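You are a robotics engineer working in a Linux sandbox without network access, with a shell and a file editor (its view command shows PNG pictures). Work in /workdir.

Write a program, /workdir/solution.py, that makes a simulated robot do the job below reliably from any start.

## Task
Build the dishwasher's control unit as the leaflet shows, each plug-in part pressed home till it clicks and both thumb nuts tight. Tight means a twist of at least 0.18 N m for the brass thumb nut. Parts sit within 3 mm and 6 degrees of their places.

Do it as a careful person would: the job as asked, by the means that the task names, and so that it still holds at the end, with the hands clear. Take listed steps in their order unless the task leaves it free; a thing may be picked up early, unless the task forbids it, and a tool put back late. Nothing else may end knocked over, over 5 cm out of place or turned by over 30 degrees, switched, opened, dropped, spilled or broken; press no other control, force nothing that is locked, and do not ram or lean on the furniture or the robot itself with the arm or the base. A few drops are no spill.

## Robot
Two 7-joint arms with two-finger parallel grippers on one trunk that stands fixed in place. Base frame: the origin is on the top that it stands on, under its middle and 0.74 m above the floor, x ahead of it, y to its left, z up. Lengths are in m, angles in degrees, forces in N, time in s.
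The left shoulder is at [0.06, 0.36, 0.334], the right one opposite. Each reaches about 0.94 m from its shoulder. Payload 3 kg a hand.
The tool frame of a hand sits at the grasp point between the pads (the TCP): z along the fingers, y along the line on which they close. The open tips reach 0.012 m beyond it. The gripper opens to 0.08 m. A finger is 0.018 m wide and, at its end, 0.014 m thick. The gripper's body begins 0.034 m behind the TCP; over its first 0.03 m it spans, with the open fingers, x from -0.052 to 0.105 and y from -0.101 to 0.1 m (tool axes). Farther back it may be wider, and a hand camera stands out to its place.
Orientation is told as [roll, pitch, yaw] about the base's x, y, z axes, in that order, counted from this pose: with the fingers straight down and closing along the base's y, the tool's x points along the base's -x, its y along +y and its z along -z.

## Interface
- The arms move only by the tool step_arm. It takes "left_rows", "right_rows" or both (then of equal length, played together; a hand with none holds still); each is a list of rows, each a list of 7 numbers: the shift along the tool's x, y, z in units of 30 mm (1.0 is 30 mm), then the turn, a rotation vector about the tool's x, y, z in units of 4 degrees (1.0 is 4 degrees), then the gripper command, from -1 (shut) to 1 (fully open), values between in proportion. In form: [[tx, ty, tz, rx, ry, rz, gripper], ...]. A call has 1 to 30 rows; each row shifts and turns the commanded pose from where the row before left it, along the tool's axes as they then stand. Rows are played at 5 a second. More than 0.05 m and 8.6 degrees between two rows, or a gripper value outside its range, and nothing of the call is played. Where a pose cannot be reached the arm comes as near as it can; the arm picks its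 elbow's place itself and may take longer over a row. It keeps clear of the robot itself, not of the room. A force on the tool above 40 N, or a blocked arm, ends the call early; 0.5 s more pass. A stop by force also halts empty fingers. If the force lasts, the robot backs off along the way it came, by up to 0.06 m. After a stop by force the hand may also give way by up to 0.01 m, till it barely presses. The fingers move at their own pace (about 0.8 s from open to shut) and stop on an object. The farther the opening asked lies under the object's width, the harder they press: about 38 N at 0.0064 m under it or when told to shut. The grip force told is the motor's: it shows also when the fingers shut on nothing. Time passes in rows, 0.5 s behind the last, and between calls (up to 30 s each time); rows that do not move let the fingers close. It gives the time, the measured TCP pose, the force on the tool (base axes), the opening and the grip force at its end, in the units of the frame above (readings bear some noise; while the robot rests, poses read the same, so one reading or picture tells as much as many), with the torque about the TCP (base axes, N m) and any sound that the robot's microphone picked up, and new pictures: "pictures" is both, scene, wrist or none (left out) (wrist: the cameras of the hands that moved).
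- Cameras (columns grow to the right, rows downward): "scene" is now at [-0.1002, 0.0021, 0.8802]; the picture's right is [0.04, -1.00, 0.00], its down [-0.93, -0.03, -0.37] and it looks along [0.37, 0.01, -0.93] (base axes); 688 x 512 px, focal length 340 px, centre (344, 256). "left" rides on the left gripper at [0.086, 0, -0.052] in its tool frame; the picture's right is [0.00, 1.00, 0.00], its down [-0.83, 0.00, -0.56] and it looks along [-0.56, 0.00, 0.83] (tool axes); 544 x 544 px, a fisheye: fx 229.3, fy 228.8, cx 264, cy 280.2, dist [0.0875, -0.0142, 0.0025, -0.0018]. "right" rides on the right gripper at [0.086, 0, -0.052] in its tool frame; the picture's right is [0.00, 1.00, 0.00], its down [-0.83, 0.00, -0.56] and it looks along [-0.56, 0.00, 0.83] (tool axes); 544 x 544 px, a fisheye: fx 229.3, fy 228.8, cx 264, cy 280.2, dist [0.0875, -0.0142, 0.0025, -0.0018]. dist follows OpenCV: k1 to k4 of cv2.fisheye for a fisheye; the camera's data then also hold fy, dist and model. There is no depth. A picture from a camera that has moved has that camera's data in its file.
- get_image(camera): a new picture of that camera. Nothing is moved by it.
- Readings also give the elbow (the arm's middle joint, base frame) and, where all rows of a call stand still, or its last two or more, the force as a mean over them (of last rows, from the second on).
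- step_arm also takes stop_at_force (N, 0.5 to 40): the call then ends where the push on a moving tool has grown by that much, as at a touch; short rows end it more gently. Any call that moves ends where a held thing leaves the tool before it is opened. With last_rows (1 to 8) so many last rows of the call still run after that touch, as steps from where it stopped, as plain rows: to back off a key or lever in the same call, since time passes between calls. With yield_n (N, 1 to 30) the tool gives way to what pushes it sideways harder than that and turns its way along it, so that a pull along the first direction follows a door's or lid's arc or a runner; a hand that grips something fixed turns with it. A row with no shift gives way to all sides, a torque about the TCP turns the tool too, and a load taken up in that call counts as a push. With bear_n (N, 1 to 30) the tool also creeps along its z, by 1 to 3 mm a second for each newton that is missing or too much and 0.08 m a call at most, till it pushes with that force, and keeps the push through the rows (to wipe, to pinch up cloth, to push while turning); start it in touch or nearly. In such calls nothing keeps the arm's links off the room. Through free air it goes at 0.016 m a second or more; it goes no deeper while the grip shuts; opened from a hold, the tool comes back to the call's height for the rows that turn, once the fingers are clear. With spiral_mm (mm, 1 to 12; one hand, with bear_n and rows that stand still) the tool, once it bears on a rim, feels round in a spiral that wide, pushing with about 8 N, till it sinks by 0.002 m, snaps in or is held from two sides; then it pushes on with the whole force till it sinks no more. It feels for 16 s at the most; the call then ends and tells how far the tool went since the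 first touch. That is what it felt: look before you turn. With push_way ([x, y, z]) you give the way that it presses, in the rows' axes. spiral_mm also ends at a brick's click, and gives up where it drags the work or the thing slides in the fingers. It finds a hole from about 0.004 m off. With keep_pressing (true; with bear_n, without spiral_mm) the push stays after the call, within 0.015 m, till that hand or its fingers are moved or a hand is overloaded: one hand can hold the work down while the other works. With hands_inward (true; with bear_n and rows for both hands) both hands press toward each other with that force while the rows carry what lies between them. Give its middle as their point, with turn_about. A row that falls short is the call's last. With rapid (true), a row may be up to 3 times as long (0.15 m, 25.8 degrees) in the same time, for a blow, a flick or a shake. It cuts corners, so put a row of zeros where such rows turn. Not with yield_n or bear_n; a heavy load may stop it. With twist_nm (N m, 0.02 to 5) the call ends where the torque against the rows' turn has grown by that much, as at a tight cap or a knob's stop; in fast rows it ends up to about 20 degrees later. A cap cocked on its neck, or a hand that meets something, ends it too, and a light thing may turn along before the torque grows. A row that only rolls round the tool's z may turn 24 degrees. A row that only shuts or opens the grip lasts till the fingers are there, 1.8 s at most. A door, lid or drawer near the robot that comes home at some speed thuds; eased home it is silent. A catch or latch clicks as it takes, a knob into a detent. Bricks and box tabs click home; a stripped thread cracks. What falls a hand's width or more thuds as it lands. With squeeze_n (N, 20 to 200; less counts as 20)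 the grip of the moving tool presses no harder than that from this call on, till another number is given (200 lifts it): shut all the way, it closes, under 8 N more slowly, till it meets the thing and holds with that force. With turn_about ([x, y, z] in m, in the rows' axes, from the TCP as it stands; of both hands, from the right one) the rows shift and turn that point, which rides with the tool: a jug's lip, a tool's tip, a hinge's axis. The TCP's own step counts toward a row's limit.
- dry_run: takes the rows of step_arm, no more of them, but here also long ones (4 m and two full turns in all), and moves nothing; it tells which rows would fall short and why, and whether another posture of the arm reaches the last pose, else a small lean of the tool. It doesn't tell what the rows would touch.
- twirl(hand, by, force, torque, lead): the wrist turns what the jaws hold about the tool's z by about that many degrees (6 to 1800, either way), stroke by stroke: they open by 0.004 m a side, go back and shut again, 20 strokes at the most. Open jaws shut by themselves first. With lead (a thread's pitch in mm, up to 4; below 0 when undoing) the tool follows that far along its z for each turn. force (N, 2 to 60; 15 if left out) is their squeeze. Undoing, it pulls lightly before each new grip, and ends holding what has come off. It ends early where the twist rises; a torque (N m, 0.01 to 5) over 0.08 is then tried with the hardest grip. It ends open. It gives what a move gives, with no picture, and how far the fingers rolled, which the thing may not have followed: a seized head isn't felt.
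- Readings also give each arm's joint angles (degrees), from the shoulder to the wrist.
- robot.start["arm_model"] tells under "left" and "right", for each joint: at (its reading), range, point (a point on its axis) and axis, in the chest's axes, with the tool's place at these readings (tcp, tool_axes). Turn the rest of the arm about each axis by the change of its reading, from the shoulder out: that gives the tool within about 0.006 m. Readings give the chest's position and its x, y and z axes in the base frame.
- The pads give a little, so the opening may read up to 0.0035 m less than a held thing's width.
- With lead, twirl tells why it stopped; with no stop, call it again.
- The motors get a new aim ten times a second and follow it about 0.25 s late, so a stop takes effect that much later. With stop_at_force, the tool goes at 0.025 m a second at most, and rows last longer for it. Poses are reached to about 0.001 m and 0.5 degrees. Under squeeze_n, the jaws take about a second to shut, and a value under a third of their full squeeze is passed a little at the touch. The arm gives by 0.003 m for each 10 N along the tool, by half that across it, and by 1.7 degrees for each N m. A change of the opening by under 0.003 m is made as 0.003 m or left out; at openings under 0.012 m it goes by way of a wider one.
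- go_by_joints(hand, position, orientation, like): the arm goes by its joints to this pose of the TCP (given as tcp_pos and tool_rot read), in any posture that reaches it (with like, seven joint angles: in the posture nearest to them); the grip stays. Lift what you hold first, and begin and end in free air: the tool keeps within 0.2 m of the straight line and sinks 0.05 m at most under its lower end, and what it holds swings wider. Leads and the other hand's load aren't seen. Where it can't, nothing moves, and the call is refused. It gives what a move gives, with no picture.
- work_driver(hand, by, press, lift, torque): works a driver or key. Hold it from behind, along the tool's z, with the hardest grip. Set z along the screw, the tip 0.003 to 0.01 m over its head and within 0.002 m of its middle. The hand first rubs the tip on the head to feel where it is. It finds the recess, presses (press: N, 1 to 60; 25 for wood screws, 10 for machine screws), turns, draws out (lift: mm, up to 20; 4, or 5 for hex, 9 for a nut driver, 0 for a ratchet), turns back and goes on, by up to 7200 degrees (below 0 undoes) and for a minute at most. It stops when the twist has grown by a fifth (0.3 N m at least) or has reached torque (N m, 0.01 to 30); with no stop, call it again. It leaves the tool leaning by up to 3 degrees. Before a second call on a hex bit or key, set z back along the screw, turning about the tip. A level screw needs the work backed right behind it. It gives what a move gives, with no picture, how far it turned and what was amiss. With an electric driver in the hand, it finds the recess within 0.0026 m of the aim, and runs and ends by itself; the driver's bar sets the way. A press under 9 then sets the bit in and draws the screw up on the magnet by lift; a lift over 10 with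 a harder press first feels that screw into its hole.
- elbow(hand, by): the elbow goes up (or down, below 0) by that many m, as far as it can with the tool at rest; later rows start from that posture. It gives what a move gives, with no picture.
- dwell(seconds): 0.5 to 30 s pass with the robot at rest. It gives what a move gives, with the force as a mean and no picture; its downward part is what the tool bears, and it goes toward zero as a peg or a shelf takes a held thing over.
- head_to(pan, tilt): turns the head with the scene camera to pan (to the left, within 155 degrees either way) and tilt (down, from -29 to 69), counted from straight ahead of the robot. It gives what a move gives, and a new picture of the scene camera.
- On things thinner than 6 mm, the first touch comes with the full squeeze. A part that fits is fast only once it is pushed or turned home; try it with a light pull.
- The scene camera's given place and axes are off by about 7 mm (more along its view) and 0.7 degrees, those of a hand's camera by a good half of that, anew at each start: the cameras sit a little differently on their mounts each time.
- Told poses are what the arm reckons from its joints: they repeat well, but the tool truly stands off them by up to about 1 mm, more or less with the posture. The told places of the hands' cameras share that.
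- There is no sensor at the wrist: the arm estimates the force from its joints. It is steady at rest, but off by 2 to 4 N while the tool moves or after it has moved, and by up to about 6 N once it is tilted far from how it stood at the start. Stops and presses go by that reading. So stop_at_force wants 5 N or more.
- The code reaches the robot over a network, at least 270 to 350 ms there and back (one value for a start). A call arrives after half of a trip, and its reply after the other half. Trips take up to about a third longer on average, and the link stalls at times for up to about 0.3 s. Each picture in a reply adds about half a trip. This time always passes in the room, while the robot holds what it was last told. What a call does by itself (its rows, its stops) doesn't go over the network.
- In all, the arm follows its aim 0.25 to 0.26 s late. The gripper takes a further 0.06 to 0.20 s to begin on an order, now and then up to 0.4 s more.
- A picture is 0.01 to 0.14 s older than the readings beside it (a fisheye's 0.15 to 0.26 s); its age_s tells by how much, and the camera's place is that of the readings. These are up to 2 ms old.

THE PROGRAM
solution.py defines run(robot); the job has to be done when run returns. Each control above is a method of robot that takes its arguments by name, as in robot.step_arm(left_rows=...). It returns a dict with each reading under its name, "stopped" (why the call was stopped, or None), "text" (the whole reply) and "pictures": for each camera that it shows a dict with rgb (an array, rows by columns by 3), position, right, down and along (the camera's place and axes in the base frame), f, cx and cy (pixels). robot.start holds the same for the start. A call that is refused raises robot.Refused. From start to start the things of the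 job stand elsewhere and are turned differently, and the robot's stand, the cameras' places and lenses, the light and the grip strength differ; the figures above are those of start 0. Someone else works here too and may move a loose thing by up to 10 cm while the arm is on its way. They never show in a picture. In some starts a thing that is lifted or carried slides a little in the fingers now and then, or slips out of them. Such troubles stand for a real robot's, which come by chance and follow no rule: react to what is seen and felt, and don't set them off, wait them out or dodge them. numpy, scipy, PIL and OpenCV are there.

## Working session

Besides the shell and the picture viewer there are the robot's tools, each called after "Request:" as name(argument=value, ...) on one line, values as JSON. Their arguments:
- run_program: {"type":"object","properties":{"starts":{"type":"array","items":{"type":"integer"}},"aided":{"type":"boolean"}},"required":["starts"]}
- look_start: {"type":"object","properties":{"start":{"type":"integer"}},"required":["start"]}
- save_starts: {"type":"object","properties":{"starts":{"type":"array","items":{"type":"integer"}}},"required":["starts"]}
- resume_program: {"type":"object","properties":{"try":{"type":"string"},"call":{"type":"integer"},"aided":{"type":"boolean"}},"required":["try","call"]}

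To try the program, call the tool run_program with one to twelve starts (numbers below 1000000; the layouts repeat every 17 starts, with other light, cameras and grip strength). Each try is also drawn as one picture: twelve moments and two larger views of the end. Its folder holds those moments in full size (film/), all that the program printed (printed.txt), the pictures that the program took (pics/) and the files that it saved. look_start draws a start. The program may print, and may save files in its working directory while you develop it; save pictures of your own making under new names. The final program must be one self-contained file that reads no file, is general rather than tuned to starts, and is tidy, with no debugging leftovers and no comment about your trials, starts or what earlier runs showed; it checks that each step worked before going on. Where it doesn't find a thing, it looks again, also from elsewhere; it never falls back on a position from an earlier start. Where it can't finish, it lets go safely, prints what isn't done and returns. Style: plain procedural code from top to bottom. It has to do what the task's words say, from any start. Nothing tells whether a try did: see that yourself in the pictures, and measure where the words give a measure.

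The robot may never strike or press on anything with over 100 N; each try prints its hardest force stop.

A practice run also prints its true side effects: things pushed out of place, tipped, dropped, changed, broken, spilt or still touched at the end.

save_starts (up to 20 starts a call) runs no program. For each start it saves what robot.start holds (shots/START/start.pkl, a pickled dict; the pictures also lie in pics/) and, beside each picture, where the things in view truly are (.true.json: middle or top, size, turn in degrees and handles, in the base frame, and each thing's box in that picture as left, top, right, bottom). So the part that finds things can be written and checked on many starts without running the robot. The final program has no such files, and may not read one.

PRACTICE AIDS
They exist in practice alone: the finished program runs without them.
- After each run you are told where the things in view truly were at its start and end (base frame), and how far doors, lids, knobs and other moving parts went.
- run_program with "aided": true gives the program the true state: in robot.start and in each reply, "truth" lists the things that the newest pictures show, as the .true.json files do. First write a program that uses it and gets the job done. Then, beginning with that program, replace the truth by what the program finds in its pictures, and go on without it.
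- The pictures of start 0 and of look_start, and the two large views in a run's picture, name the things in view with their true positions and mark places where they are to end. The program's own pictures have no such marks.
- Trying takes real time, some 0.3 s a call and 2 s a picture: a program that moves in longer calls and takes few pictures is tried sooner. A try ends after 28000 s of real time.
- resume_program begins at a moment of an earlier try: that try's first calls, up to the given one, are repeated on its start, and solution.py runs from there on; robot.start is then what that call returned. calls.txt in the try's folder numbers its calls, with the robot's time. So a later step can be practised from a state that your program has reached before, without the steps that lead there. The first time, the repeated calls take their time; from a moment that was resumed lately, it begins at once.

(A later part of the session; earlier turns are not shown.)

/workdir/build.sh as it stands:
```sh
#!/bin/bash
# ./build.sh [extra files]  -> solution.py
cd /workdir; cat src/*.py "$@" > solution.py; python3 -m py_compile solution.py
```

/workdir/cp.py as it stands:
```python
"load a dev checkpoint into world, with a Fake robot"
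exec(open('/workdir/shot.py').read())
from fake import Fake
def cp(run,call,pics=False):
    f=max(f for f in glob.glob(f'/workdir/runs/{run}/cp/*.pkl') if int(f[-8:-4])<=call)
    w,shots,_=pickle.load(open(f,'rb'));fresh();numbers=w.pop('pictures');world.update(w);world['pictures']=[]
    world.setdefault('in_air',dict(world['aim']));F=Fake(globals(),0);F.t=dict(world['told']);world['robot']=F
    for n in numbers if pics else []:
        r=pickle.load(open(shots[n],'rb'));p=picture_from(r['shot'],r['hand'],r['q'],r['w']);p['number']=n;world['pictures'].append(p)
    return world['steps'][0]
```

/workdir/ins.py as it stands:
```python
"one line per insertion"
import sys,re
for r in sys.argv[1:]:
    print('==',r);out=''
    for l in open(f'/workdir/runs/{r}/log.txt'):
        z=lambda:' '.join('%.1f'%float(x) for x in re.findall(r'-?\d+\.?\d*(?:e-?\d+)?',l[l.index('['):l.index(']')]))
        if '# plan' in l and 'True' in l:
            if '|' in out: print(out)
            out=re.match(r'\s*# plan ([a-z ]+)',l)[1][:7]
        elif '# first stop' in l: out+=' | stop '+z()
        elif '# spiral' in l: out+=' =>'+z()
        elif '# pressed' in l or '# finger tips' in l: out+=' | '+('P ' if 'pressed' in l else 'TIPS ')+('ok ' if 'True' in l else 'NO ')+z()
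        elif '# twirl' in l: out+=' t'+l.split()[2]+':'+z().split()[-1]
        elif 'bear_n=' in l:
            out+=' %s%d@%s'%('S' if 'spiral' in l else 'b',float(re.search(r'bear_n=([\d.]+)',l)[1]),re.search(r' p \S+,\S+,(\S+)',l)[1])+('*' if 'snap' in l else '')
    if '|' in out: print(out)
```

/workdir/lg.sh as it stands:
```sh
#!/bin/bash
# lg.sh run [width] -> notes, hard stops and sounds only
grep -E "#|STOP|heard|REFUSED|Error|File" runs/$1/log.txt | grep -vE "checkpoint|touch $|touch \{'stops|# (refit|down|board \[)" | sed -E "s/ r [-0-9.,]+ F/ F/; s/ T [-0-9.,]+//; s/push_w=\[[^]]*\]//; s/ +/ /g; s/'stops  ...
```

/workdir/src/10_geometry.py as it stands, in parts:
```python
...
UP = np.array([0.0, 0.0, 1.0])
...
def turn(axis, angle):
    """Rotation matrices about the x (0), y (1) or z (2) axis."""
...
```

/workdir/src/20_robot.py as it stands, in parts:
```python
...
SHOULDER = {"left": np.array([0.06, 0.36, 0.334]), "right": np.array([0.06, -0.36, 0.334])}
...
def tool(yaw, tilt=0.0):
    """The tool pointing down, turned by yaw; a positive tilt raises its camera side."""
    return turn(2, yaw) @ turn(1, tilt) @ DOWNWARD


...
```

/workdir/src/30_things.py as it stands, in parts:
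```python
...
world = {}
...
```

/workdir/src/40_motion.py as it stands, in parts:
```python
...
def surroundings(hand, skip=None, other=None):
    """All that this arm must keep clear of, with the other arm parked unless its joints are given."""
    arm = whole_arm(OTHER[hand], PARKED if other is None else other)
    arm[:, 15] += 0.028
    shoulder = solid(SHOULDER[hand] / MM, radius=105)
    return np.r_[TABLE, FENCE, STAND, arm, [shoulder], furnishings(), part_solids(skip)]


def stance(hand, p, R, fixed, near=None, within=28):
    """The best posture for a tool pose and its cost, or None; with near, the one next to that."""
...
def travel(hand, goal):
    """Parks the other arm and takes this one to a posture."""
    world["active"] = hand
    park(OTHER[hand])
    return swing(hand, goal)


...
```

```bash
cd /workdir && cat /tmp/a.txt; python3 ins.py 014_start19 014_start23 014_start35 | cut -c1-330
```

```text
2:0 254 s 43 moves spa:rR0.6 rR0.4 rR0.5 rR0.4 rR0.5 rR0.4 rR0.5 rR0.4 rR0.5 rR0.4 rR0.5 rR0.4 FAIL(0.290,0.225)
1:0 93 s 34 moves sma:lM5.8 r!b lM1.5 rT6.3 lF4.5
3:0 75 s 32 moves pro:lM5.2 lT7.5 lF3.3 | sma:rR0.9 rM2.5 lT9.2 rF6.0
0:0 47 s 29 moves 
5:0 76 s 34 moves red:rM1.1 rT7.2 rF0.9
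7:0 72 s 31 moves whi:lM8.4 lT5.0 lF2.6
8:0 87 s 35 moves cap:lM3.2 r!a lM3.5 rT3.8 rF1.3 | blu:r!b lM1.3 rT5.0 lF3.6
10:0 67 s 31 moves 
11:0 83 s 31 moves yel:rT8.7 lF2.7
12:0 77 s 29 moves 
13:0 100 s 35 moves yel:lM1.6 rT10.4 lF2.2
14:0 95 s 34 moves whi:lM2.2 r!b rT8.9 lF2.8
15:0 49 s 29 moves 
2:1 225 s 40 moves spa:rR0.6 rR0.4 rR0.5 rR0.4 rR0.5 rR0.4 rR0.5 rR0.4 rR0.5 rR0.4 rR0.5 rR0.4 FAIL(0.290,0.225)
1:1 116 s 40 moves pro:rR0.9 rR1.5 rR0.7 rR1.5 rR0.7 rR1.5 rR0.7 rR1.5 rR0.7 rR1.5 rR0.7 rR1.5 FAIL(0.240,0.175)
3:1 72 s 30 moves sma:lT7.3 lF5.4 | blu:lM5.0 rT8.5 lF2.0
0:1 96 s 35 moves yel:l!b lM4.4 lT5.2 rF2.6 | blu:l!b rT7.9 lF2.3
4:1 71 s 33 moves whi:lR3.9 lM1.0 lT3.6 lF2.8
5:1 98 s 34 moves yel:l!b l!b l!b lR6.5 rT3.7 rF1.0
6:1 81 s 35 moves 
7:1 110 s 32 moves whi:lM8.4 lT5.0 lF2.6
8:1 55 s 30 moves buz:rM7.6 rF1.6 | pro:rT9.7 rF0.5 | blu:rT10.1 lF1.7
9:1 60 s 30 moves 
10:1 56 s 29 moves red:lT7.4 rF0.9 | whi:rM5.6 rT7.5 lF2.0
11:1 60 s 31 moves yel:rT7.9 lF2.7
12:1 73 s 32 moves sma:rR3.2 rM1.0 rT4.6 rF5.8
13:1 83 s 35 moves sma:rR3.4 rM0.8 rT4.9 rF3.5
14:1 103 s 38 moves sma:r!b r!a lM7.9 lT3.4 lF4.0 | hea:r!a lR5.5 lF3.8 | whi:lM2.2 r!b rT8.9 lF2.8
15:1 47 s 29 moves 
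16:1 164 s 44 moves sma:r!b rM7.5 rT3.9 lF4.1 | sma:rM10.0 rT3.0 lF0.9 | hea:rR9.1 lF2.9 | spa:r!b r!b l!a l!b r!b l!b l!b l!a l!b l!b r!b rM5.8 FAIL(0.290,-0.300)
== 014_start19
buzzer  | stop -0.3 1.0 1.5 b14@37.4* | P ok -0.4 1.0 0.5
capacit | stop -0.3 -0.2 5.4 b14@56.4 =>0.1 0.1 4.4 =>0.1 0.1 4.4 b22@52.2* | P ok -0.1 0.1 0.2
program | stop 0.8 0.1 5.9 b14@43.6 =>0.8 1.1 3.8 =>0.8 1.1 3.8 b22@43.5 b30@43.2 | P NO 0.8 1.2 3.4 b14@60.1 b22@56.2* | TIPS ok 0.4 0.4 12.2
small r | stop 0.0 1.1 7.8 S14@38.9 =>-1.2 2.2 2.4 =>-1.2 2.2 2.4 b22@36.9 b30@35.6 | P NO -1.2 4.0 -0.9 b14@54.1 b22@53.3* | TIPS ok 0.0 0.1 15.3
small r | stop -1.0 0.5 6.4 b14@41.8 =>-0.9 0.3 4.9 =>-0.9 0.3 4.9 b22@39.1 b30@37.5* | P ok -1.1 0.2 0.6
small r | stop -0.3 0.3 6.7 b14@41.0 =>-0.9 0.1 5.7 =>-0.9 0.1 5.7 b22@40.7 b30@39.4 | P NO -1.1 0.2 4.1 b14@55.9 b22@52.0* | TIPS ok 0.2 -0.8 14.0
heater  | stop 0.1 -0.3 5.8 b14@39.2 =>-0.2 -0.5 4.5 =>-0.2 -0.5 4.5 b22@34.8* | P ok -0.1 -0.1 0.1
yellow  | stop 1.1 0.7 5.5 b14@38.4 =>0.8 0.5 3.6 =>0.8 0.5 3.6 b22@34.6* | P ok 1.0 0.5 -0.2
red fus | stop 0.3 -0.4 8.2 S14@40.5 =>1.2 0.8 4.5 =>1.2 0.8 4.5 b22@35.7* | P ok 1.2 0.4 -0.3
blue ju | stop 0.1 -0.0 5.5 b14@41.7 =>0.4 0.2 5.3 =>0.4 0.2 5.3 b22@41.5 b30@41.0 | P NO 0.8 0.5 4.6 b14@46.6* | TIPS ok -0.3 -0.9 12.8
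white j | stop 0.0 -0.4 5.1 b14@41.3 =>0.0 -0.3 4.9 =>0.0 -0.3 4.9 b22@41.0 b30@39.9 | P NO 0.3 -0.3 3.5 b14@46.5* | TIPS ok 0.3 -0.5 12.7
== 014_start23
buzzer  | stop 0.3 0.3 5.2 b14@41.9 =>0.0 0.5 5.2 =>0.0 0.5 5.2 b22@41.4 b30@40.7 | P NO -0.3 0.2 4.0 b14@45.5 b22@45.3 b30@44.5* | TIPS ok -0.4 0.9 12.5
capacit | stop -0.5 -0.3 8.0 S14@53.5 =>-0.1 -1.7 3.3 =>-0.1 -1.7 3.3 b22@50.6* | P ok 0.0 -1.2 0.4
program | stop -0.5 0.3 4.3 b14@40.7* | P ok -0.2 0.3 0.7
small r | stop 0.1 -0.7 5.5 b14@42.5 =>-0.6 -1.5 4.6 =>-0.6 -1.5 4.6 b22@37.9* | P ok -0.6 -1.5 0.0
small r | stop -0.1 -0.8 6.0 b14@40.7 =>-0.5 -1.1 3.9 =>-0.5 -1.1 3.9 b22@36.8* | P ok -0.8 -1.4 0.0
small r | stop 0.1 -0.3 5.6 b14@41.5 =>0.3 -0.1 4.3 =>0.3 -0.1 4.3 b22@37.2* | P ok 0.1 0.1 -0.0
heater  | stop -0.4 -0.3 7.2 S14@39.3 =>-2.5 -2.5 2.7 =>-2.5 -2.5 2.7 b22@36.6* | P ok -2.5 -2.4 -0.0
yellow  | stop -0.5 -0.6 6.3 b14@38.6 =>-0.8 -0.5 4.1 =>-0.8 -0.5 4.1 b22@34.5* | P ok -0.7 -0.4 -0.0
red fus | stop -0.0 -0.5 7.0 S14@38.7 =>0.6 -2.3 4.0 =>0.6 -2.3 4.0 b22@34.7* | P ok 0.6 -2.4 -0.0
blue ju | stop 0.1 -0.3 4.9 b14@41.1 =>0.0 -0.2 4.5 =>0.0 -0.2 4.5 b22@41.1 b30@41.0 | P NO 0.0 -0.2 4.4 b14@47.4 b22@46.6* | TIPS ok 0.5 -0.1 12.8
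white j | stop 0.2 -0.1 5.2 b14@40.8 =>-0.4 0.6 4.5 =>-0.4 0.6 4.5 b22@40.8 b30@40.8 | P NO -0.4 0.6 4.5 b14@47.4 b22@46.6* | TIPS ok -0.0 0.9 12.8
spacer  | stop 0.4 -0.0 -0.1 =>0.4 -0.0 -0.1 =>0.4 -0.0 -0.1
== 014_start35
buzzer  | stop 0.2 -0.2 1.4 b14@38.2 =>0.7 0.3 1.3 =>0.7 0.3 1.3 b22@36.7* | P ok 0.4 0.4 -0.2
capacit | stop 0.5 -0.3 7.7 S14@52.1 =>-0.2 0.8 1.9 =>-0.2 0.8 1.9 b22@50.2* | P ok -0.6 0.3 0.0
program | stop 0.3 0.1 5.2 b14@44.0 =>0.4 0.3 4.1 =>0.4 0.3 4.1 b22@39.8* | P ok 0.4 0.3 -0.1
small r | stop 0.2 -0.3 5.8 b14@41.0 =>0.3 -0.4 4.4 =>0.3 -0.4 4.4 b22@38.2 b30@36.6* | P ok 0.5 -0.3 -0.0
small r | stop 1.1 -0.1 7.4 S14@40.5 =>-8.2 0.8 3.2 =>-8.2 0.8 3.2 b22@40.4 b30@37.4* | P ok -8.3 0.7 0.1
small r | stop 0.6 0.7 5.6 b14@41.4 =>0.6 0.8 4.5 =>0.6 0.8 4.5 b22@37.0* | P ok 0.7 1.1 0.1
heater  | stop 0.2 0.3 5.5 b14@39.3 =>0.2 0.5 4.8 =>0.2 0.5 4.8 b22@36.2 b30@34.1* | P ok 0.4 -0.1 -0.4
yellow  | stop 0.4 0.7 5.9 b14@39.3 =>0.4 0.8 4.8 =>0.4 0.8 4.8 b22@37.9 b30@34.4* | P ok 0.6 0.9 -0.1
```

```bash
cd /workdir && ./lg.sh 014_start35 170 | grep -vE "found|first stop|spiral|pressed|heard" | tail -60
```

```text
 # plan small relay (-28, 0) [0.086 0.003 0.01 ] [-0.8 -0.6 -0. ] ('right', False, False, (4.5))
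 # plan small relay (-28, 0) [ 0.29 -0.25 0.01] [-0.5 -0.9 -0. ] ('left', False, False, (1.2))
 # plan small relay (-28, 0) [ 0.315 -0.226 0.01 ] [ 0.5 -0.9 -0. ] ('right', False, False, (3.8))
 # plan small relay (-28, 0) [ 0.265 -0.3 0.013] [-0. -0. 1.] ('left', True, False, (4.5))
 # plan small relay (20, 0) [0.466 0.192 0.01 ] [-0.2 1. 0. ] ('left', False, False, (7.3))
 # plan small relay (20, 0) [ 0.066 -0.15 0.013] [0. 0. 1.] ('left', True, False, (2.4))
 # board None
 # plan heater relay (78, 0) [0.081 0.182 0.015] [0. 0. 1.] ('right', True, False, (5.0))
 # no route
 # plan heater relay (78, 0) [0.081 0.182 0.015] [0. 0. 1.] ('right', False, False, (2.0))
 # blocked [-0.35 0.45 59.3 ]
 # plan heater relay (78, 0) [0.081 0.182 0.015] [0. 0. 1.] ('right', False, False, (2.7))
 # plan heater relay (78, 0) [0.264 0.225 0.015] [0. 0. 1.] ('right', True, False, (3.2))
 # plan yellow fuse (-36, -50) [ 0.414 -0.311 0.006] [-0.4 0.9 0. ] ('right', False, False, (5.3))
 # plan yellow fuse (-36, -50) [ 0.44 -0.349 0.012] [-0. -0. 1.] ('right', True, False, (0.6))
 # plan red fuse (-80, -50) [ 0.177 -0.3 0.006] [-0.9 -0.5 -0. ] ('left', False, False, (4.4))
 # no route
 # plan red fuse (-80, -50) [ 0.177 -0.3 0.006] [-0.9 -0.5 -0. ] ('left', False, False, (6.8))
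 # blocked [ 0.35 0.05 38. ]
 # plan red fuse (-80, -50) [ 0.177 -0.3 0.006] [-0.9 -0.5 -0. ] ('right', False, False, (8.6))
 # blocked [12.85 7.05 16.8 ]
 # plan red fuse (-80, -50) [ 0.177 -0.301 0.006] [-0.9 -0.5 -0. ] ('left', False, False, (9.5))
 # blocked [20.204 9.802 50.9 ]
 # plan red fuse (-80, -50) [ 0.177 -0.3 0.006] [-0.9 -0.5 -0. ] ('left', False, 'rough', (5.5))
 # no route
 # plan red fuse (-80, -50) [ 0.177 -0.3 0.006] [-0.9 -0.5 -0. ] ('left', False, 'rough', (5.9))
 # no route
 # plan red fuse (-80, -50) [ 0.177 -0.3 0.006] [-0.9 -0.5 -0. ] ('left', False, 'rough', (7.0))
 # blocked [ 4.85 6.15 15.6 ]
 # plan red fuse (-80, -50) [ 0.176 -0.3 0.006] [-0.9 -0.5 -0. ] ('left', False, 'rough', (7.2))
 # blocked [ 0.2 -0.05 38. ]
 # plan red fuse (-80, -50) [ 0.177 -0.3 0.006] [-0.9 -0.5 -0. ] ('left', False, 'rough', (8.6))
 # blocked [ 7.25 -0.3 7.6 ]
 # plan red fuse (-80, -50) [ 0.176 -0.299 0.006] [-0.9 -0.5 -0. ] ('left', False, 'rough', (9.2))
 # blocked [11.051 19.67 52.5 ]
 # plan red fuse (-80, -50) [ 0.177 -0.299 0.006] [-0.9 -0.5 -0. ] ('left', False, 'rough', (9.2))
 # no route
 # plan red fuse (-80, -50) [ 0.177 -0.299 0.006] [-0.9 -0.5 -0. ] ('left', False, 'rough', (9.4))
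 # no route
 # plan red fuse (-80, -50) [ 0.177 -0.299 0.006] [-0.9 -0.5 -0. ] ('left', False, 'rough', (9.4))
 # blocked [-0.15 0.35 35.4 ]
 # plan red fuse (-80, -50) [ 0.177 -0.3 0.006] [-0.9 -0.5 -0. ] ('left', False, 'rough', (9.5))
 # blocked [-0.35 0.25 37.7 ]
 # plan red fuse (-80, -50) [ 0.177 -0.3 0.006] [-0.9 -0.5 -0. ] ('right', False, 'rough', (9.6))
 # blocked [14.65 3.85 19. ]
 # plan red fuse (-80, -50) [ 0.178 -0.3 0.006] [-0.9 -0.5 -0. ] ('left', False, 'rough', (10.0))
 # blocked [22.669 6.146 51.8 ]
 # plan red fuse (-80, -50) [ 0.177 -0.299 0.006] [-0.9 -0.5 -0. ] ('left', False, 'rough', (9.9))
 # blocked [23.456 0.849 52.3 ]
 # plan red fuse (-80, -50) [ 0.177 -0.299 0.006] [-0.9 -0.5 -0. ] ('left', False, 'rough', (10.6))
 # blocked [16.507 15.353 52.3 ]
 # plan red fuse (-80, -50) [ 0.177 -0.299 0.006] [-0.9 -0.5 -0. ] ('left', False, 'rough', (10.9))
 # no route
 # plan red fuse (-80, -50) [ 0.177 -0.299 0.006] [-0.9 -0.5 -0. ] ('right', False, 'rough', (11.0))
 # blocked [16.4 0.5 19.2]
 # plan red fuse (-80, -50) [ 0.177 -0.3 0.006] [-0.9 -0.5 -0. ] ('left', False, 'rough', (11.8))
 # blocked [15.5 -4.65 17.5 ]
 # plan red fuse (-80, -50) [ 0.177 -0.299 0.006] [-0.9 -0.5 -0. ] ('left', False, 'rough', (12.1))
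 # plan red fuse (-80, -50) [ 0.264 -0.299 0.006] [ 0.3 -1. -0. ] ('left', False, False, (1.7))
 # plan red fuse (-80, -50) [ 0.315 -0.225 0.006] [ 0.9 -0.5 -0. ] ('right', False, False, (3.8))
```

```bash
cd /workdir && grep -n -B6 -A3 "blocked" runs/014_start35/log.txt | cut -c1-220 | head -70
```

```text
639-491 1126s go_by r   p 81.4,182.9,89.9 r 0.1,12.2,-86.3 F 2,-2,3 T 0.05,0.34,0.26 w 37.4  
640-492 1128s step_ r (1, 0.2)  p 81.0,182.4,90.7 r 0.0,12.2,-86.4 F -0,-0,2 T -0.08,0.05,0.17 w 48.4  
641-493 pic 87 right
642-   # refit [ 0.3 -0.3  0. ] 1.77
643-494 1130s step_ r (2, 0.2) stop_a=7.0 p 80.9,182.6,84.6 r 0.0,12.1,-86.4 F -1,-1,1 T -0.10,0.01,0.27 w 48.4  {'right hand out of reach, approached as far as the arm can': "row 1 (row 1: the arm would meet the robot's
644-495 1131s step_ r (18, 0.2) stop_a=7.0 p 81.0,182.5,84.8 r 0.0,12.2,-86.4 F -1,-1,1 T -0.08,-0.01,0.27 w 48.4  {'right hand out of reach, approached as far as the arm can': "row 1 (row 1: the arm would meet the robot
645:   # blocked [-0.35  0.45 59.3 ]
646-496 1132s step_ r (1, 0.2)  p 81.1,182.5,90.6 r -0.1,11.9,-86.8 F 0,-2,0 T 0.20,0.04,0.18 w 48.4  
647-   # checkpoint call 496 cpu 125 [('heater relay', (78, 0))]
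648-   # plan heater relay (78, 0) [0.081 0.182 0.015] [0. 0. 1.] ('right', False, False, (2.7))
--
786-603 1360s go_by l   p 176.9,-299.7,81.7 r 0.1,39.9,29.1 F -1,0,-0 T -0.18,0.11,-0.02 w 31.6  
787-604 1361s step_ l (1, 0.09)  p 177.1,-299.7,81.5 r 0.1,39.9,29.1 F -1,0,-0 T -0.17,0.10,-0.02 w 43.3  
788-605 pic 100 left
789-   # refit [0.15 0.6  0.  ] 1.9
790-606 1364s step_ l (2, 0.09) stop_a=7.0 p 177.3,-299.7,56.3 r 0.1,39.9,29.1 F -0,-0,1 T -0.07,-0.03,-0.02 w 43.3  
791-607 1365s step_ l (13, 0.09) stop_a=7.0 p 177.3,-299.5,54.8 r 0.1,39.9,29.1 F 0,-1,1 T -0.03,0.04,-0.11 w 43.3  {'left hand out of reach, approached as far as the arm can': "row 2 (row 2: the arm would meet the robot
792:   # blocked [ 0.35  0.05 38.  ]
793-608 1366s step_ l (2, 0.09)  p 176.8,-300.2,82.0 r 0.1,39.9,29.1 F -2,-1,-1 T 0.04,0.17,-0.08 w 43.3  
794-   # checkpoint call 608 cpu 139 [('red fuse', (-80, -50))]
795-   # plan red fuse (-80, -50) [ 0.177 -0.3    0.006] [-0.9 -0.5 -0. ] ('right', False, False, (8.6))
--
799-612 1382s go_by r   p 224.8,-273.2,81.6 r 0.1,40.1,29.3 F -0,2,-0 T -0.13,0.01,0.20 w 31.6  
800-613 1384s step_ r (1, 0.09)  p 224.8,-273.1,81.6 r 0.2,40.1,29.3 F -0,3,-0 T -0.15,0.02,0.21 w 43.3  
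801-614 pic 101 right
802-   # refit [ 0.3 -1.2  0. ] 1.95
803-615 1387s step_ r (2, 0.09) stop_a=7.0 p 206.1,-283.5,55.8 r 0.2,40.1,29.3 F 0,0,0 T 0.14,-0.08,-0.10 w 43.3  
804-616 1390s step_ r (16, 0.09) stop_a=7.0 p 190.1,-293.7,33.6 r 0.2,40.1,29.3 F -1,1,1 T 0.01,-0.21,0.18 w 43.3  {'right hand out of reach, approached as far as the arm can': "row 9 (row 9: the arm would meet the robot
805:   # blocked [12.85  7.05 16.8 ]
806-617 1391s step_ r (3, 0.09)  p 224.6,-272.9,82.2 r -0.2,39.9,28.5 F 0,2,-2 T -0.32,0.10,-0.01 w 43.3  
807-   # checkpoint call 617 cpu 142 [('red fuse', (-80, -50))]
808-   # plan red fuse (-80, -50) [ 0.177 -0.301  0.006] [-0.9 -0.5 -0. ] ('left', False, False, (9.5))
--
812-621 1409s go_by l   p 211.8,-281.4,83.2 r 0.0,23.8,28.9 F -0,0,-1 T 0.06,0.23,0.11 w 43.3  
813-622 1410s step_ l (1, 0.09)  p 211.7,-281.4,83.2 r -0.1,23.8,28.9 F -0,0,-1 T 0.06,0.23,0.11 w 43.3  
814-623 pic 102 left
815-   # refit [-0.3  1.2  0. ] 1.87
816-624 1412s step_ l (2, 0.09) stop_a=7.0 p 205.9,-285.0,69.2 r -0.1,23.8,28.9 F -0,2,-0 T -0.15,0.21,-0.01 w 43.3  {'left hand out of reach, approached as far as the arm can': "row 2 (row 2: the arm would meet the robo
817-625 1414s step_ l (17, 0.09) stop_a=7.0 p 205.9,-284.9,69.2 r -0.1,23.8,28.9 F -0,2,-0 T -0.15,0.22,-0.01 w 43.3  {'left hand out of reach, approached as far as the arm can': "row 1 (row 1: the arm would meet the rob
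818:   # blocked [20.204  9.802 50.9  ]
819-626 1415s step_ l (1, 0.09)  p 211.4,-281.7,83.2 r 0.3,24.2,29.1 F -3,0,-0 T -0.12,0.03,0.01 w 43.3  
820-   # checkpoint call 626 cpu 145 [('red fuse', (-80, -50))]
821-   # plan red fuse (-80, -50) [ 0.177 -0.3    0.006] [-0.9 -0.5 -0. ] ('left', False, 'rough', (5.5))
--
848-647 1448s go_by l   p 192.4,-274.7,84.0 r 0.2,-24.1,-121.1 F 0,0,-1 T -0.32,0.06,-0.03 w 43.3  
849-648 1450s step_ l (1, 0.3)  p 192.2,-274.6,83.6 r 0.1,-24.0,-121.2 F -0,1,-1 T -0.33,0.05,0.06 w 52.3  
850-649 pic 103 left
851-   # refit [-1.2  0.   0. ] 1.98
852-650 1452s step_ l (2, 0.3) stop_a=7.0 p 185.6,-284.2,57.5 r 0.1,-24.0,-121.7 F 0,0,1 T -0.06,0.11,0.02 w 52.3  
853-651 1455s step_ l (14, 0.3) stop_a=7.0 p 180.6,-293.4,33.9 r 0.1,-24.0,-121.7 F -1,-0,0 T -0.18,0.14,-0.06 w 52.3  {'left hand out of reach, approached as far as the arm can': "row 8 (row 8: the arm would meet the ro
854:   # blocked [ 4.85  6.15 15.6 ]
855-652 1456s step_ l (3, 0.3)  p 191.4,-274.2,82.8 r 0.1,-24.0,-121.2 F -2,-0,-1 T -0.26,0.09,-0.10 w 52.3  
856-   # checkpoint call 652 cpu 156 [('red fuse', (-80, -50))]
857-   # plan red fuse (-80, -50) [ 0.176 -0.3    0.006] [-0.9 -0.5 -0. ] ('left', False, 'rough', (7.2))
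--
859-654 1467s go_by l   p 175.9,-299.4,81.6 r -0.2,40.0,13.5 F -0,0,-1 T -0.22,0.14,0.05 w 52.3  
860-655 1469s step_ l (1, 0.22)  p 176.0,-299.4,81.5 r -0.2,40.0,13.6 F -0,0,-2 T -0.22,0.14,0.05 w 49.5  
861-656 pic 104 left
862-   # refit [0.75 0.   0.  ] 1.77
863-657 1472s step_ l (2, 0.22) stop_a=7.0 p 176.6,-299.6,55.7 r -0.2,40.0,13.5 F -0,-0,0 T -0.10,0.04,0.03 w 49.5  
864-658 1473s step_ l (13, 0.22) stop_a=7.0 p 176.7,-299.6,54.8 r -0.2,40.0,13.5 F -0,1,0 T -0.15,0.05,0.04 w 49.5  {'left hand out of reach, approached as far as the arm can': "row 2 (row 2: the arm would meet the robot
865:   # blocked [ 0.2  -0.05 38.  ]
866-659 1474s step_ l (2, 0.22)  p 175.8,-298.9,82.1 r -0.2,40.0,13.6 F -1,0,-2 T -0.20,0.09,-0.02 w 49.5  
867-   # checkpoint call 659 cpu 160 [('red fuse', (-80, -50))]
868-   # plan red fuse (-80, -50) [ 0.177 -0.3    0.006] [-0.9 -0.5 -0. ] ('left', False, 'rough', (8.6))
--
870-661 1486s go_by l   p 236.3,-301.2,81.7 r 0.0,-24.2,178.4 F -0,1,1 T -0.30,0.06,0.18 w 49.5  
871-662 1487s step_ l (1, 0.3)  p 236.4,-301.3,81.8 r -0.1,-24.2,178.5 F -0,1,1 T -0.31,0.06,0.18 w 52.3  
872-663 pic 105 left
873-   # refit [-0.45  0.15  0.  ] 2.14
```

```bash
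cd /workdir && for r in 19 23; do echo == $r; ./lg.sh 014_start$r 170 | grep -E "plan spacer|blocked|no route|lost|gone|wrong|put back" | tail -32; done
```

```text
== 19
 # lost [ 0.341 -0.152 0.055]
 # gone program module [0.357 0.246 0.016]
 # gone small relay [0.327 0.502 0.01 ]
 # plan spacer (-127, 0) [0.403 0.218 0.026] [0. 0. 1.] ('right', False, 'rough', (0.6))
 # plan spacer (-127, 0) [0.34 0.225 0.026] [0. 0. 1.] ('right', False, 'rough', (0.4))
 # plan spacer (-127, 0) [0.29 0.226 0.026] [0. 0. 1.] ('right', False, 'rough', (0.6))
 # plan spacer (-127, 0) [0.34 0.25 0.026] [0. 0. 1.] ('right', False, 'rough', (0.5))
 # plan spacer (-127, 0) [0.29 0.225 0.026] [0. 0. 1.] ('right', False, 'rough', (0.6))
 # plan spacer (-127, 0) [0.34 0.251 0.026] [0. 0. 1.] ('right', False, 'rough', (0.5))
 # plan spacer (-127, 0) [0.291 0.226 0.026] [0. 0. 1.] ('right', False, 'rough', (0.6))
 # plan spacer (-127, 0) [0.341 0.25 0.026] [0. 0. 1.] ('right', False, 'rough', (0.5))
 # plan spacer (-127, 0) [0.29 0.226 0.026] [0. 0. 1.] ('right', False, 'rough', (0.5))
 # plan spacer (-127, 0) [0.34 0.225 0.026] [0. 0. 1.] ('right', False, 'rough', (0.4))
 # plan spacer (-127, 0) [0.29 0.226 0.026] [0. 0. 1.] ('right', False, 'rough', (0.6))
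 # plan spacer (-127, 0) [0.34 0.25 0.026] [0. 0. 1.] ('right', False, 'rough', (0.5))
 # plan spacer (-127, 0) [0.29 0.225 0.026] [0. 0. 1.] ('right', False, 'rough', (0.5))
 # plan spacer (-127, 0) [0.34 0.225 0.026] [0. 0. 1.] ('right', False, 'rough', (0.4))
 # plan spacer (-127, 0) [0.291 0.226 0.026] [0. 0. 1.] ('right', False, 'rough', (0.6))
 # plan spacer (-127, 0) [0.34 0.251 0.026] [0. 0. 1.] ('right', False, 'rough', (0.5))
 # plan spacer (-127, 0) [0.29 0.226 0.026] [0. 0. 1.] ('right', False, 'rough', (0.6))
 # plan spacer (-127, 0) [0.34 0.25 0.026] [0. 0. 1.] ('right', False, 'rough', (0.5))
 # plan spacer (-127, 0) [0.29 0.225 0.026] [0. 0. 1.] ('right', False, 'rough', (0.6))
 # plan spacer (-127, 0) [0.34 0.25 0.026] [0. 0. 1.] ('right', False, 'rough', (0.5))
 # plan spacer (-127, 0) [0.29 0.226 0.026] [0. 0. 1.] ('right', False, 'rough', (0.6))
 # plan spacer (-127, 0) [0.339 0.25 0.026] [0. 0. 1.] ('right', False, 'rough', (0.5))
 # plan spacer (-127, 0) [0.29 0.225 0.026] [0. 0. 1.] ('right', False, 'rough', (1.2))
 # plan spacer (-127, 0) [0.291 0.276 0.026] [0. 0. 1.] ('right', False, 'rough', (1.2))
== 23
 # blocked [ 18.25 -18.25 31.2 ]
 # plan spacer (127, 0) [0.171 0.354 0.026] [0. 0. 1.] ('left', False, False, (6.6))
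 # no route
 # plan spacer (127, 0) [0.171 0.354 0.026] [0. 0. 1.] ('left', False, False, (6.4))
 # no route
 # plan spacer (127, 0) [0.171 0.354 0.026] [0. 0. 1.] ('left', False, False, (6.4))
 # no route
 # plan spacer (127, 0) [0.171 0.354 0.026] [0. 0. 1.] ('left', False, False, (6.6))
 # no route
 # plan spacer (127, 0) [0.171 0.354 0.026] [0. 0. 1.] ('left', False, False, (6.9))
 # no route
 # plan spacer (127, 0) [0.171 0.354 0.026] [0. 0. 1.] ('right', False, False, (7.3))
 # blocked [ 8.85 -3.8 11.9 ]
 # plan spacer (127, 0) [0.171 0.354 0.026] [0. 0. 1.] ('left', False, False, (8.1))
 # blocked [ 17.3 -30.35 24.6 ]
 # plan spacer (127, 0) [0.171 0.355 0.026] [0. 0. 1.] ('left', False, 'rough', (5.1))
 # blocked [16.35 -9.15 13. ]
 # plan spacer (127, 0) [0.171 0.355 0.026] [0. 0. 1.] ('left', False, 'rough', (6.0))
 # no route
 # plan spacer (127, 0) [0.171 0.355 0.026] [0. 0. 1.] ('left', False, 'rough', (6.2))
 # no route
 # plan spacer (127, 0) [0.171 0.355 0.026] [0. 0. 1.] ('left', False, 'rough', (6.2))
 # no route
 # plan spacer (127, 0) [0.171 0.355 0.026] [0. 0. 1.] ('left', False, 'rough', (6.9))
 # no route
 # plan spacer (127, 0) [0.171 0.355 0.026] [0. 0. 1.] ('left', False, 'rough', (12.0))
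 # no route
 # plan spacer (127, 0) [0.171 0.355 0.026] [0. 0. 1.] None
 # plan spacer (127, 0) [0.171 0.355 0.026] [0. 0. 1.] ('right', False, False, (4.0))
 # blocked [ 18.7 -18.9 39.9]
 # plan spacer (127, 0) [0.171 0.355 0.026] [0. 0. 1.] ('right', False, False, (5.4))
 # no route
```

```bash
cd /workdir && grep -h "out of reach" runs/014*/log.txt | sed -E "s/.*out of reach[^:]*: //; s/row [0-9]+/row N/g; s/[0-9.]+ ?(m|degrees)/X/g" | cut -c1-260 | sort | uniq -c | sort -rn | head; grep -h "out of reach" runs/014*/log.txt | awk '{print $4,$1,$7,$8,$9,$10,$11,$12}' | head -50; grep -h REFUSED runs/014*/log.txt | cut -c1-260 | head -30;  grep -c REFUSED runs/014*/log.txt
```

```text
     45 "row N (row N: the arm would meet the robot's body; short by X and X)"}
      1 'row N (row N: joint 7 at its end (1 is at the shoulder); short by X and X)'}
r 763 stop_a=7.0 p 188.8,336.0,87.3 r 0.0,-32.8,135.0 F
l 781 stop_a=7.0 p 187.3,345.3,36.7 r 0.0,55.1,-30.1 F
l 787 stop_a=7.0 p 190.5,335.5,60.8 r -0.3,55.1,-45.1 F
r 795 stop_a=7.0 p 186.2,346.0,63.8 r -0.2,40.1,-30.1 F
r 820 stop_a=7.0 p 189.5,335.9,79.3 r -0.1,39.8,-45.0 F
r 874 stop_a=7.0 p 180.5,352.3,55.9 r 0.2,39.7,-14.8 F
l 895 stop_a=7.0 p 187.2,345.4,49.0 r 0.0,55.2,-30.1 F
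l 901 stop_a=7.0 p 189.1,324.7,47.1 r 0.2,55.1,-59.9 F
l 942 stop_a=7.0 p 190.4,321.4,61.1 r -0.3,55.1,-60.2 F
r 984 stop_a=7.0 p 189.1,336.6,88.6 r 0.1,-33.2,134.9 F
l 1002 stop_a=7.0 p 187.0,346.1,36.3 r -0.4,55.1,-30.2 F
l 1008 stop_a=7.0 p 190.2,336.0,59.7 r -0.3,55.1,-45.2 F
r 1016 stop_a=7.0 p 186.1,345.1,64.3 r 0.1,40.3,-29.9 F
r 1041 stop_a=7.0 p 189.3,335.7,79.7 r -0.1,40.1,-44.9 F
r 1096 stop_a=7.0 p 180.2,350.3,55.9 r 0.0,39.9,-15.0 F
l 1104 stop_a=7.0 p 188.5,324.5,46.1 r 0.0,54.8,-59.8 F
l 1110 stop_a=7.0 p 187.4,345.4,49.5 r 0.0,54.9,-29.9 F
r 1166 stop_a=7.0 p 189.3,336.1,88.4 r 0.2,-33.0,135.0 F
r 531 stop_a=7.0 p 72.8,52.8,41.7 r -0.1,24.2,86.9 F
l 732 stop_a=7.0 p 134.0,-231.7,68.7 r 0.0,23.8,33.4 F
l 733 stop_a=7.0 p 134.1,-231.8,68.9 r 0.0,23.8,33.4 F
r 948 p 129.7,23.6,87.5 r -0.1,0.0,-50.8 F 1,-2,2
r 952 p 129.8,23.9,85.8 r 0.2,-0.3,-50.3 F 2,-2,2
r 494 stop_a=7.0 p 80.9,182.6,84.6 r 0.0,12.1,-86.4 F
r 495 stop_a=7.0 p 81.0,182.5,84.8 r 0.0,12.2,-86.4 F
l 607 stop_a=7.0 p 177.3,-299.5,54.8 r 0.1,39.9,29.1 F
r 616 stop_a=7.0 p 190.1,-293.7,33.6 r 0.2,40.1,29.3 F
l 624 stop_a=7.0 p 205.9,-285.0,69.2 r -0.1,23.8,28.9 F
l 625 stop_a=7.0 p 205.9,-284.9,69.2 r -0.1,23.8,28.9 F
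l 651 stop_a=7.0 p 180.6,-293.4,33.9 r 0.1,-24.0,-121.7 F
l 658 stop_a=7.0 p 176.7,-299.6,54.8 r -0.2,40.0,13.5 F
l 665 stop_a=7.0 p 183.3,-299.7,24.4 r -0.1,-24.2,179.0 F
l 671 stop_a=7.0 p 193.0,-270.9,69.2 r 0.0,23.9,58.5 F
l 672 stop_a=7.0 p 193.0,-270.8,69.3 r 0.0,23.9,58.5 F
l 698 stop_a=7.0 p 176.8,-299.2,55.2 r -0.1,39.8,43.3 F
l 705 stop_a=7.0 p 176.3,-299.6,54.5 r 0.0,40.0,-1.0 F
r 714 stop_a=7.0 p 192.2,-296.6,35.8 r 0.0,40.1,14.8 F
l 722 stop_a=7.0 p 209.2,-290.6,68.5 r 0.1,24.0,15.1 F
l 723 stop_a=7.0 p 209.3,-290.6,68.6 r 0.1,24.0,15.1 F
l 728 stop_a=7.0 p 210.1,-298.6,69.0 r 0.0,24.0,-1.1 F
l 729 stop_a=7.0 p 210.1,-298.6,69.1 r 0.0,24.0,-1.1 F
l 735 stop_a=7.0 p 200.4,-277.1,68.9 r -0.1,23.8,43.3 F
l 736 stop_a=7.0 p 200.5,-277.1,69.1 r -0.1,23.8,43.3 F
r 754 stop_a=7.0 p 193.8,-299.8,36.0 r -0.1,40.0,-1.1 F
l 763 stop_a=7.0 p 192.0,-303.9,34.3 r -0.2,39.9,-14.9 F
l 742 p 278.8,-101.0,87.0 r 0.2,0.0,38.3 F 2,1,-1
315 go_by_joints right REFUSED it found no way there; nothing moved 17,47,70,134,-55,48,-146 -> 30,53,64,123,-63,54,-144
317 go_by_joints right REFUSED it found no way there; nothing moved 10,48,81,134,-53,56,-146 -> 30,53,64,123,-63,54,-144
319 go_by_joints right REFUSED it found no way there; nothing moved 20,50,72,128,-57,55,-146 -> 30,53,64,123,-63,54,-144
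321 go_by_joints right REFUSED it found no way there; nothing moved 25,49,71,124,-58,58,-146 -> 30,53,64,123,-63,54,-144
323 go_by_joints right REFUSED it found no way there; nothing moved 1,50,83,140,-64,37,-126 -> 30,53,64,123,-63,54,-144
330 go_by_joints right REFUSED it found no way there; nothing moved 22,44,63,133,-52,36,-114 -> 21,60,68,126,-74,50,-188
332 go_by_joints right REFUSED it found no way there; nothing moved 22,51,65,130,-62,42,-152 -> 21,60,68,126,-74,50,-188
334 go_by_joints right REFUSED it found no way there; nothing moved 22,54,66,128,-67,45,-170 -> 21,60,68,126,-74,50,-188
336 go_by_joints right REFUSED it found no way there; nothing moved 23,55,66,127,-69,46,-180 -> 21,60,68,126,-74,50,-188
338 go_by_joints right REFUSED it found no way there; nothing moved 23,56,66,127,-70,46,-185 -> 21,60,68,126,-74,50,-188
341 go_by_joints right REFUSED it found no way there; nothing moved 28,14,55,142,10,35,-129 -> 62,23,26,132,8,25,-88
343 go_by_joints right REFUSED it found no way there; nothing moved 46,18,39,137,10,30,-109 -> 62,23,26,132,8,25,-88
345 go_by_joints right REFUSED it found no way there; nothing moved 55,21,32,134,10,28,-100 -> 62,23,26,132,8,25,-88
346 go_by_joints right REFUSED it found no way there; nothing moved 55,21,32,134,10,28,-100 -> 58,22,29,133,9,26,-94
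348 go_by_joints right REFUSED it found no way there; nothing moved 55,13,32,134,15,35,-101 -> 62,23,26,132,8,25,-88
499 go_by_joints left REFUSED it found no way there; nothing moved -1,-16,2,159,-48,76,-34 -> -19,11,1,149,29,52,-162
501 go_by_joints left REFUSED it found no way there; nothing moved -7,-24,9,158,-44,81,-42 -> -19,11,1,149,29,52,-162
503 go_by_joints left REFUSED it found no way there; nothing moved -6,-29,9,155,-43,86,-48 -> -19,11,1,149,29,52,-162
704 go_by_joints left REFUSED it found no way there; nothing moved 49,48,19,87,7,76,-146 -> 39,36,21,91,33,88,48
95 go_by_joints right REFUSED it found no way there; nothing moved 41,-10,-14,120,-73,27,-8 -> 43,11,-32,166,-147,-21,-8
97 go_by_joints right REFUSED it found no way there; nothing moved 34,0,-15,143,-109,3,-9 -> 43,11,-32,166,-147,-21,-8
99 go_by_joints right REFUSED it found no way there; nothing moved 40,5,-25,155,-125,-9,-12 -> 43,11,-32,166,-147,-21,-8
101 go_by_joints right REFUSED it found no way there; nothing moved 41,8,-29,161,-135,-15,-11 -> 43,11,-32,166,-147,-21,-8
103 go_by_joints right REFUSED it found no way there; nothing moved 43,9,-31,163,-141,-18,-9 -> 43,11,-32,166,-147,-21,-8
422 go_by_joints right REFUSED it found no way there; nothing moved 150,23,-96,153,-132,-7,-135 -> 47,27,9,116,-6,93,0
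423 go_by_joints right REFUSED it found no way there; nothing moved 150,23,-96,153,-132,-7,-135 -> 97,13,-42,124,-70,41,-67
424 go_by_joints right REFUSED it found no way there; nothing moved 150,23,-96,153,-132,-7,-135 -> 97,-2,-42,114,-70,41,-67
425 go_by_joints right REFUSED it found no way there; nothing moved 150,23,-96,153,-132,-7,-135 -> 45,12,6,115,-4,81,2
426 go_by_joints right REFUSED it found no way there; nothing moved 150,23,-96,153,-132,-7,-135 -> 45,33,11,90,-8,88,2
458 go_by_joints right REFUSED it found no way there; nothing moved 147,22,-92,152,-141,-6,-127 -> 42,29,12,112,-9,94,0
runs/014_start19/log.txt:19
runs/014_start23/log.txt:166
runs/014_start33/log.txt:35
runs/014_start35/log.txt:57
runs/014_start37/log.txt:12
```

```bash
cd /workdir && pkill -f t10.py; ls runs/007_start0/cp | head -3; ls runs/014_start37/cp | head -3; cat > ex/probe.py <<'E'

def probe_line(hand, a, b, n=29):
    p0, R = world['aim'][hand]
    rows = [[*(R.T @ (a - p0) / .03), 0, 0, 0, world['grip'][hand]]] + [[*(R.T @ (b - a) / n / .03), 0, 0, 0, world['grip'][hand]]] * n
    r = world['robot'].r.dry_run(**{hand + '_rows': np.array(rows, float).tolist()})
    return r
def fit(kind, seat):
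    f = open('probe.txt', 'w', buffering=1)
    for hand, c in (('right', SHOULDER['left']), ('right', SHOULDER['right'])):
        for bearing in (-45,) if c[1] > 0 else (30,):
            u = turn(2, bearing) @ [1, 0, 0]; c = c * [1, 1, 0]
            for yaw, tilt in ((0, 40), (180, -24)):
                R = tool(bearing + yaw, tilt); p = c + .3 * u + .17 * UP
                s = stance(hand, p, R, surroundings(hand))
                if not s or not travel(hand, s[0]): print('no', file=f); continue
                for z in (.02, .1):
                    t = time.time(); r = probe_line(hand, c + .26 * u + z * UP, c + .06 * u + z * UP)
                    print(time.time() - t, {k: v for k, v in r.items()}, file=f)
    return False
E
./build.sh ex/devlog.py ex/probe.py; echo '{"resume":"014_start37/cp/0061.pkl"}' > cfg.json; ls runs/014_start37/cp/0061.pkl
```

```text
0060.pkl
0078.pkl
0098.pkl
0059.pkl
0081.pkl
0086.pklls: cannot access 'runs/014_start37/cp/0061.pkl': No such file or directory
```

```bash
cd /workdir && echo '{"resume":"014_start37/cp/0059.pkl"}' > cfg.json
```

```text
(no output)
```

Request:
resume_program(try="014_start37", call=59)

```text
start 37: the program ran to its end; ended at 134 s after 16 calls; force stops 0; side effects: none; picture: runs/015_start37/film.png
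truly, at the start (base frame, m): control board chassis middle [0.281, 0.025, 0.042], turned -90.0 degrees; spacer post middle [0.392, 0.26, 0.026], turned -90.0 degrees; spacer post middle [0.2, 0.282, 0.026], turned 118.0 degrees; splash guard middle [0.45, -0.066, 0.012], turned -84.0 degrees; small relay middle [0.331, 0.246, 0.01], turned 98.0 degrees; small relay middle [0.157, 0.2, 0.01], turned 137.0 degrees; small relay middle [0.377, 0.318, 0.01], turned -84.0 degrees; heater relay middle [0.482, 0.272, 0.016], turned -143.0 degrees; red fuse plug middle [0.159, -0.165, 0.007], turned -72.0 degrees; yellow fuse plug middle [0.247, -0.196, 0.007], turned -62.0 degrees; white jumper middle [0.422, -0.241, 0.008], turned 19.0 degrees; blue jumper middle [0.138, -0.114, 0.008], turned -149.0 degrees; program module middle [0.269, 0.432, 0.008], turned 23.0 degrees; capacitor can middle [0.267, -0.328, 0.014], turned 124.0 degrees; round buzzer middle [0.477, -0.264, 0.01], turned 73.0 degrees; brass thumb nut middle [0.255, -0.486, 0.007], turned -28.0 degrees
truly, at the end (base frame, m): control board chassis middle [0.281, 0.025, 0.042], turned -90.0 degrees; spacer post middle [0.392, 0.26, 0.026], turned -90.0 degrees; spacer post middle [0.2, 0.282, 0.026], turned 118.0 degrees; splash guard middle [0.45, -0.066, 0.012], turned -84.0 degrees; small relay middle [0.331, 0.246, 0.01], turned 98.0 degrees; small relay middle [0.157, 0.2, 0.01], turned 137.0 degrees; small relay middle [0.377, 0.318, 0.01], turned -84.0 degrees; heater relay middle [0.482, 0.272, 0.016], turned -143.0 degrees; red fuse plug middle [0.159, -0.165, 0.007], turned -72.0 degrees; yellow fuse plug middle [0.247, -0.196, 0.007], turned -62.0 degrees; white jumper middle [0.422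, -0.241, 0.008], turned 19.0 degrees; blue jumper middle [0.138, -0.114, 0.008], turned -149.0 degrees; program module middle [0.269, 0.432, 0.008], turned 23.0 degrees; capacitor can middle [0.267, -0.328, 0.014], turned 124.0 degrees; round buzzer middle [0.477, -0.264, 0.01], turned 73.0 degrees; brass thumb nut middle [0.255, -0.486, 0.007], turned -28.0 degrees
Not done: buzzer, capacitor, program module, small relay, small relay, small relay, heater relay, yellow fuse, red fuse, blue jumper, white jumper, spacer, spacer, guard, thumb nut, thumb nut
t 134.2 cpu 0
```

```bash
cd /workdir && cut -c1-900 runs/015*/probe.txt
```

```text
0.3632330894470215 {'stopped': None, 'text': "right hand would fall short: row 18, 19, 20, 21, 22, 23, 24, 25, 26, 27, 28, 29, 30 (row 18: the arm would meet the robot's body; short by 0.003 m and 0.0 degrees; no clear posture reaches the last pose from here)", 'right hand would fall short': "row 18, 19, 20, 21, 22, 23, 24, 25, 26, 27, 28, 29, 30 (row 18: the arm would meet the robot's body; short by 0.003 m and 0.0 degrees; no clear posture reaches the last pose from here)", 'pictures': {}}
0.29182887077331543 {'stopped': None, 'text': "right hand would fall short: row 23, 24, 25, 26, 27, 28, 29, 30 (row 23: the arm would meet the robot's body; short by 0.007 m and 0.0 degrees; no clear posture reaches the last pose from here)", 'right hand would fall short': "row 23, 24, 25, 26, 27, 28, 29, 30 (row 23: the arm would meet the robot's body; short by 0.007 m and 0.0 degrees; no clear posture reaches the last pose from here)", 'pictures': {}}
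0.5119259357452393 {'stopped': None, 'text': "right hand would fall short: row 20, 21, 22, 23, 24, 25, 26, 27, 28, 29, 30 (row 20: the arm would meet the robot's body; short by 0.005 m and 0.0 degrees; no clear posture reaches the last pose from here)", 'right hand would fall short': "row 20, 21, 22, 23, 24, 25, 26, 27, 28, 29, 30 (row 20: the arm would meet the robot's body; short by 0.005 m and 0.0 degrees; no clear posture reaches the last pose from here)", 'pictures': {}}
0.2994513511657715 {'stopped': None, 'text': "right hand would fall short: row 23, 24, 25, 26, 27, 28, 29, 30 (row 23: the arm would meet the robot's body; short by 0.005 m and 0.0 degrees; no clear posture reaches the last pose from here)", 'right hand would fall short': "row 23, 24, 25, 26, 27, 28, 29, 30 (row 23: the arm would meet the robot's body; short by 0.005 m and 0.0 degrees; no clear posture reaches the last pose from here)", 'pictures': {}}
0.3545830249786377 {'stopped': None, 'text': "right hand would fall short: row 18, 19, 20, 21, 22, 23, 24, 25, 26, 27, 28, 29, 30 (row 18: the arm would meet the robot's body; short by 0.003 m and 0.0 degrees; no clear posture reaches the last pose from here)", 'right hand would fall short': "row 18, 19, 20, 21, 22, 23, 24, 25, 26, 27, 28, 29, 30 (row 18: the arm would meet the robot's body; short by 0.003 m and 0.0 degrees; no clear posture reaches the last pose from here)", 'pictures': {}}
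0.29546070098876953 {'stopped': None, 'text': "right hand would fall short: row 23, 24, 25, 26, 27, 28, 29, 30 (row 23: the arm would meet the robot's body; short by 0.003 m and 0.0 degrees; no clear posture reaches the last pose from here)", 'right hand would fall short': "row 23, 24, 25, 26, 27, 28, 29, 30 (row 23: the arm would meet the robot's body; short by 0.003 m and 0.0 degrees; no clear posture reaches the last pose from here)", 'pictures': {}}
0.4441211223602295 {'stopped': None, 'text': 'right hand would fall short: row 15, 16, 17, 18, 19, 20, 21, 22, 23, 24, 25, 26, 27, 28, 29, 30 (row 15: joint 4, 7 at its end (1 is at the shoulder); short by 0.009 m and 0.0 degrees; no clear posture reaches the last pose from here)', 'right hand would fall short': 'row 15, 16, 17, 18, 19, 20, 21, 22, 23, 24, 25, 26, 27, 28, 29, 30 (row 15: joint 4, 7 at its end (1 is at the shoulder); short by 0.009 m and 0.0 degrees; no clear posture reaches the last pose from here)', 'pictures': {}}
0.2967803478240967 {'stopped': None, 'text': "right hand would fall short: row 12, 13, 14, 15, 16, 17, 18, 19, 20, 21, 22, 23, 24, 25, 26, 27, 28, 29, 30 (row 12: the arm would meet the robot's body; short by 0.008 m and 0.0 degrees; no clear posture reaches the last pose from here)", 'right hand would fall short': "row 12, 13, 14, 15, 16, 17, 18, 19, 20, 21, 22, 23, 24, 25, 26, 27, 28, 29, 30 (row 12: the arm would meet the robot's body; short by 0.008 m and 0.0 degrees; no clear posture reaches the last pose from here)", 'pictures': {}}
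```

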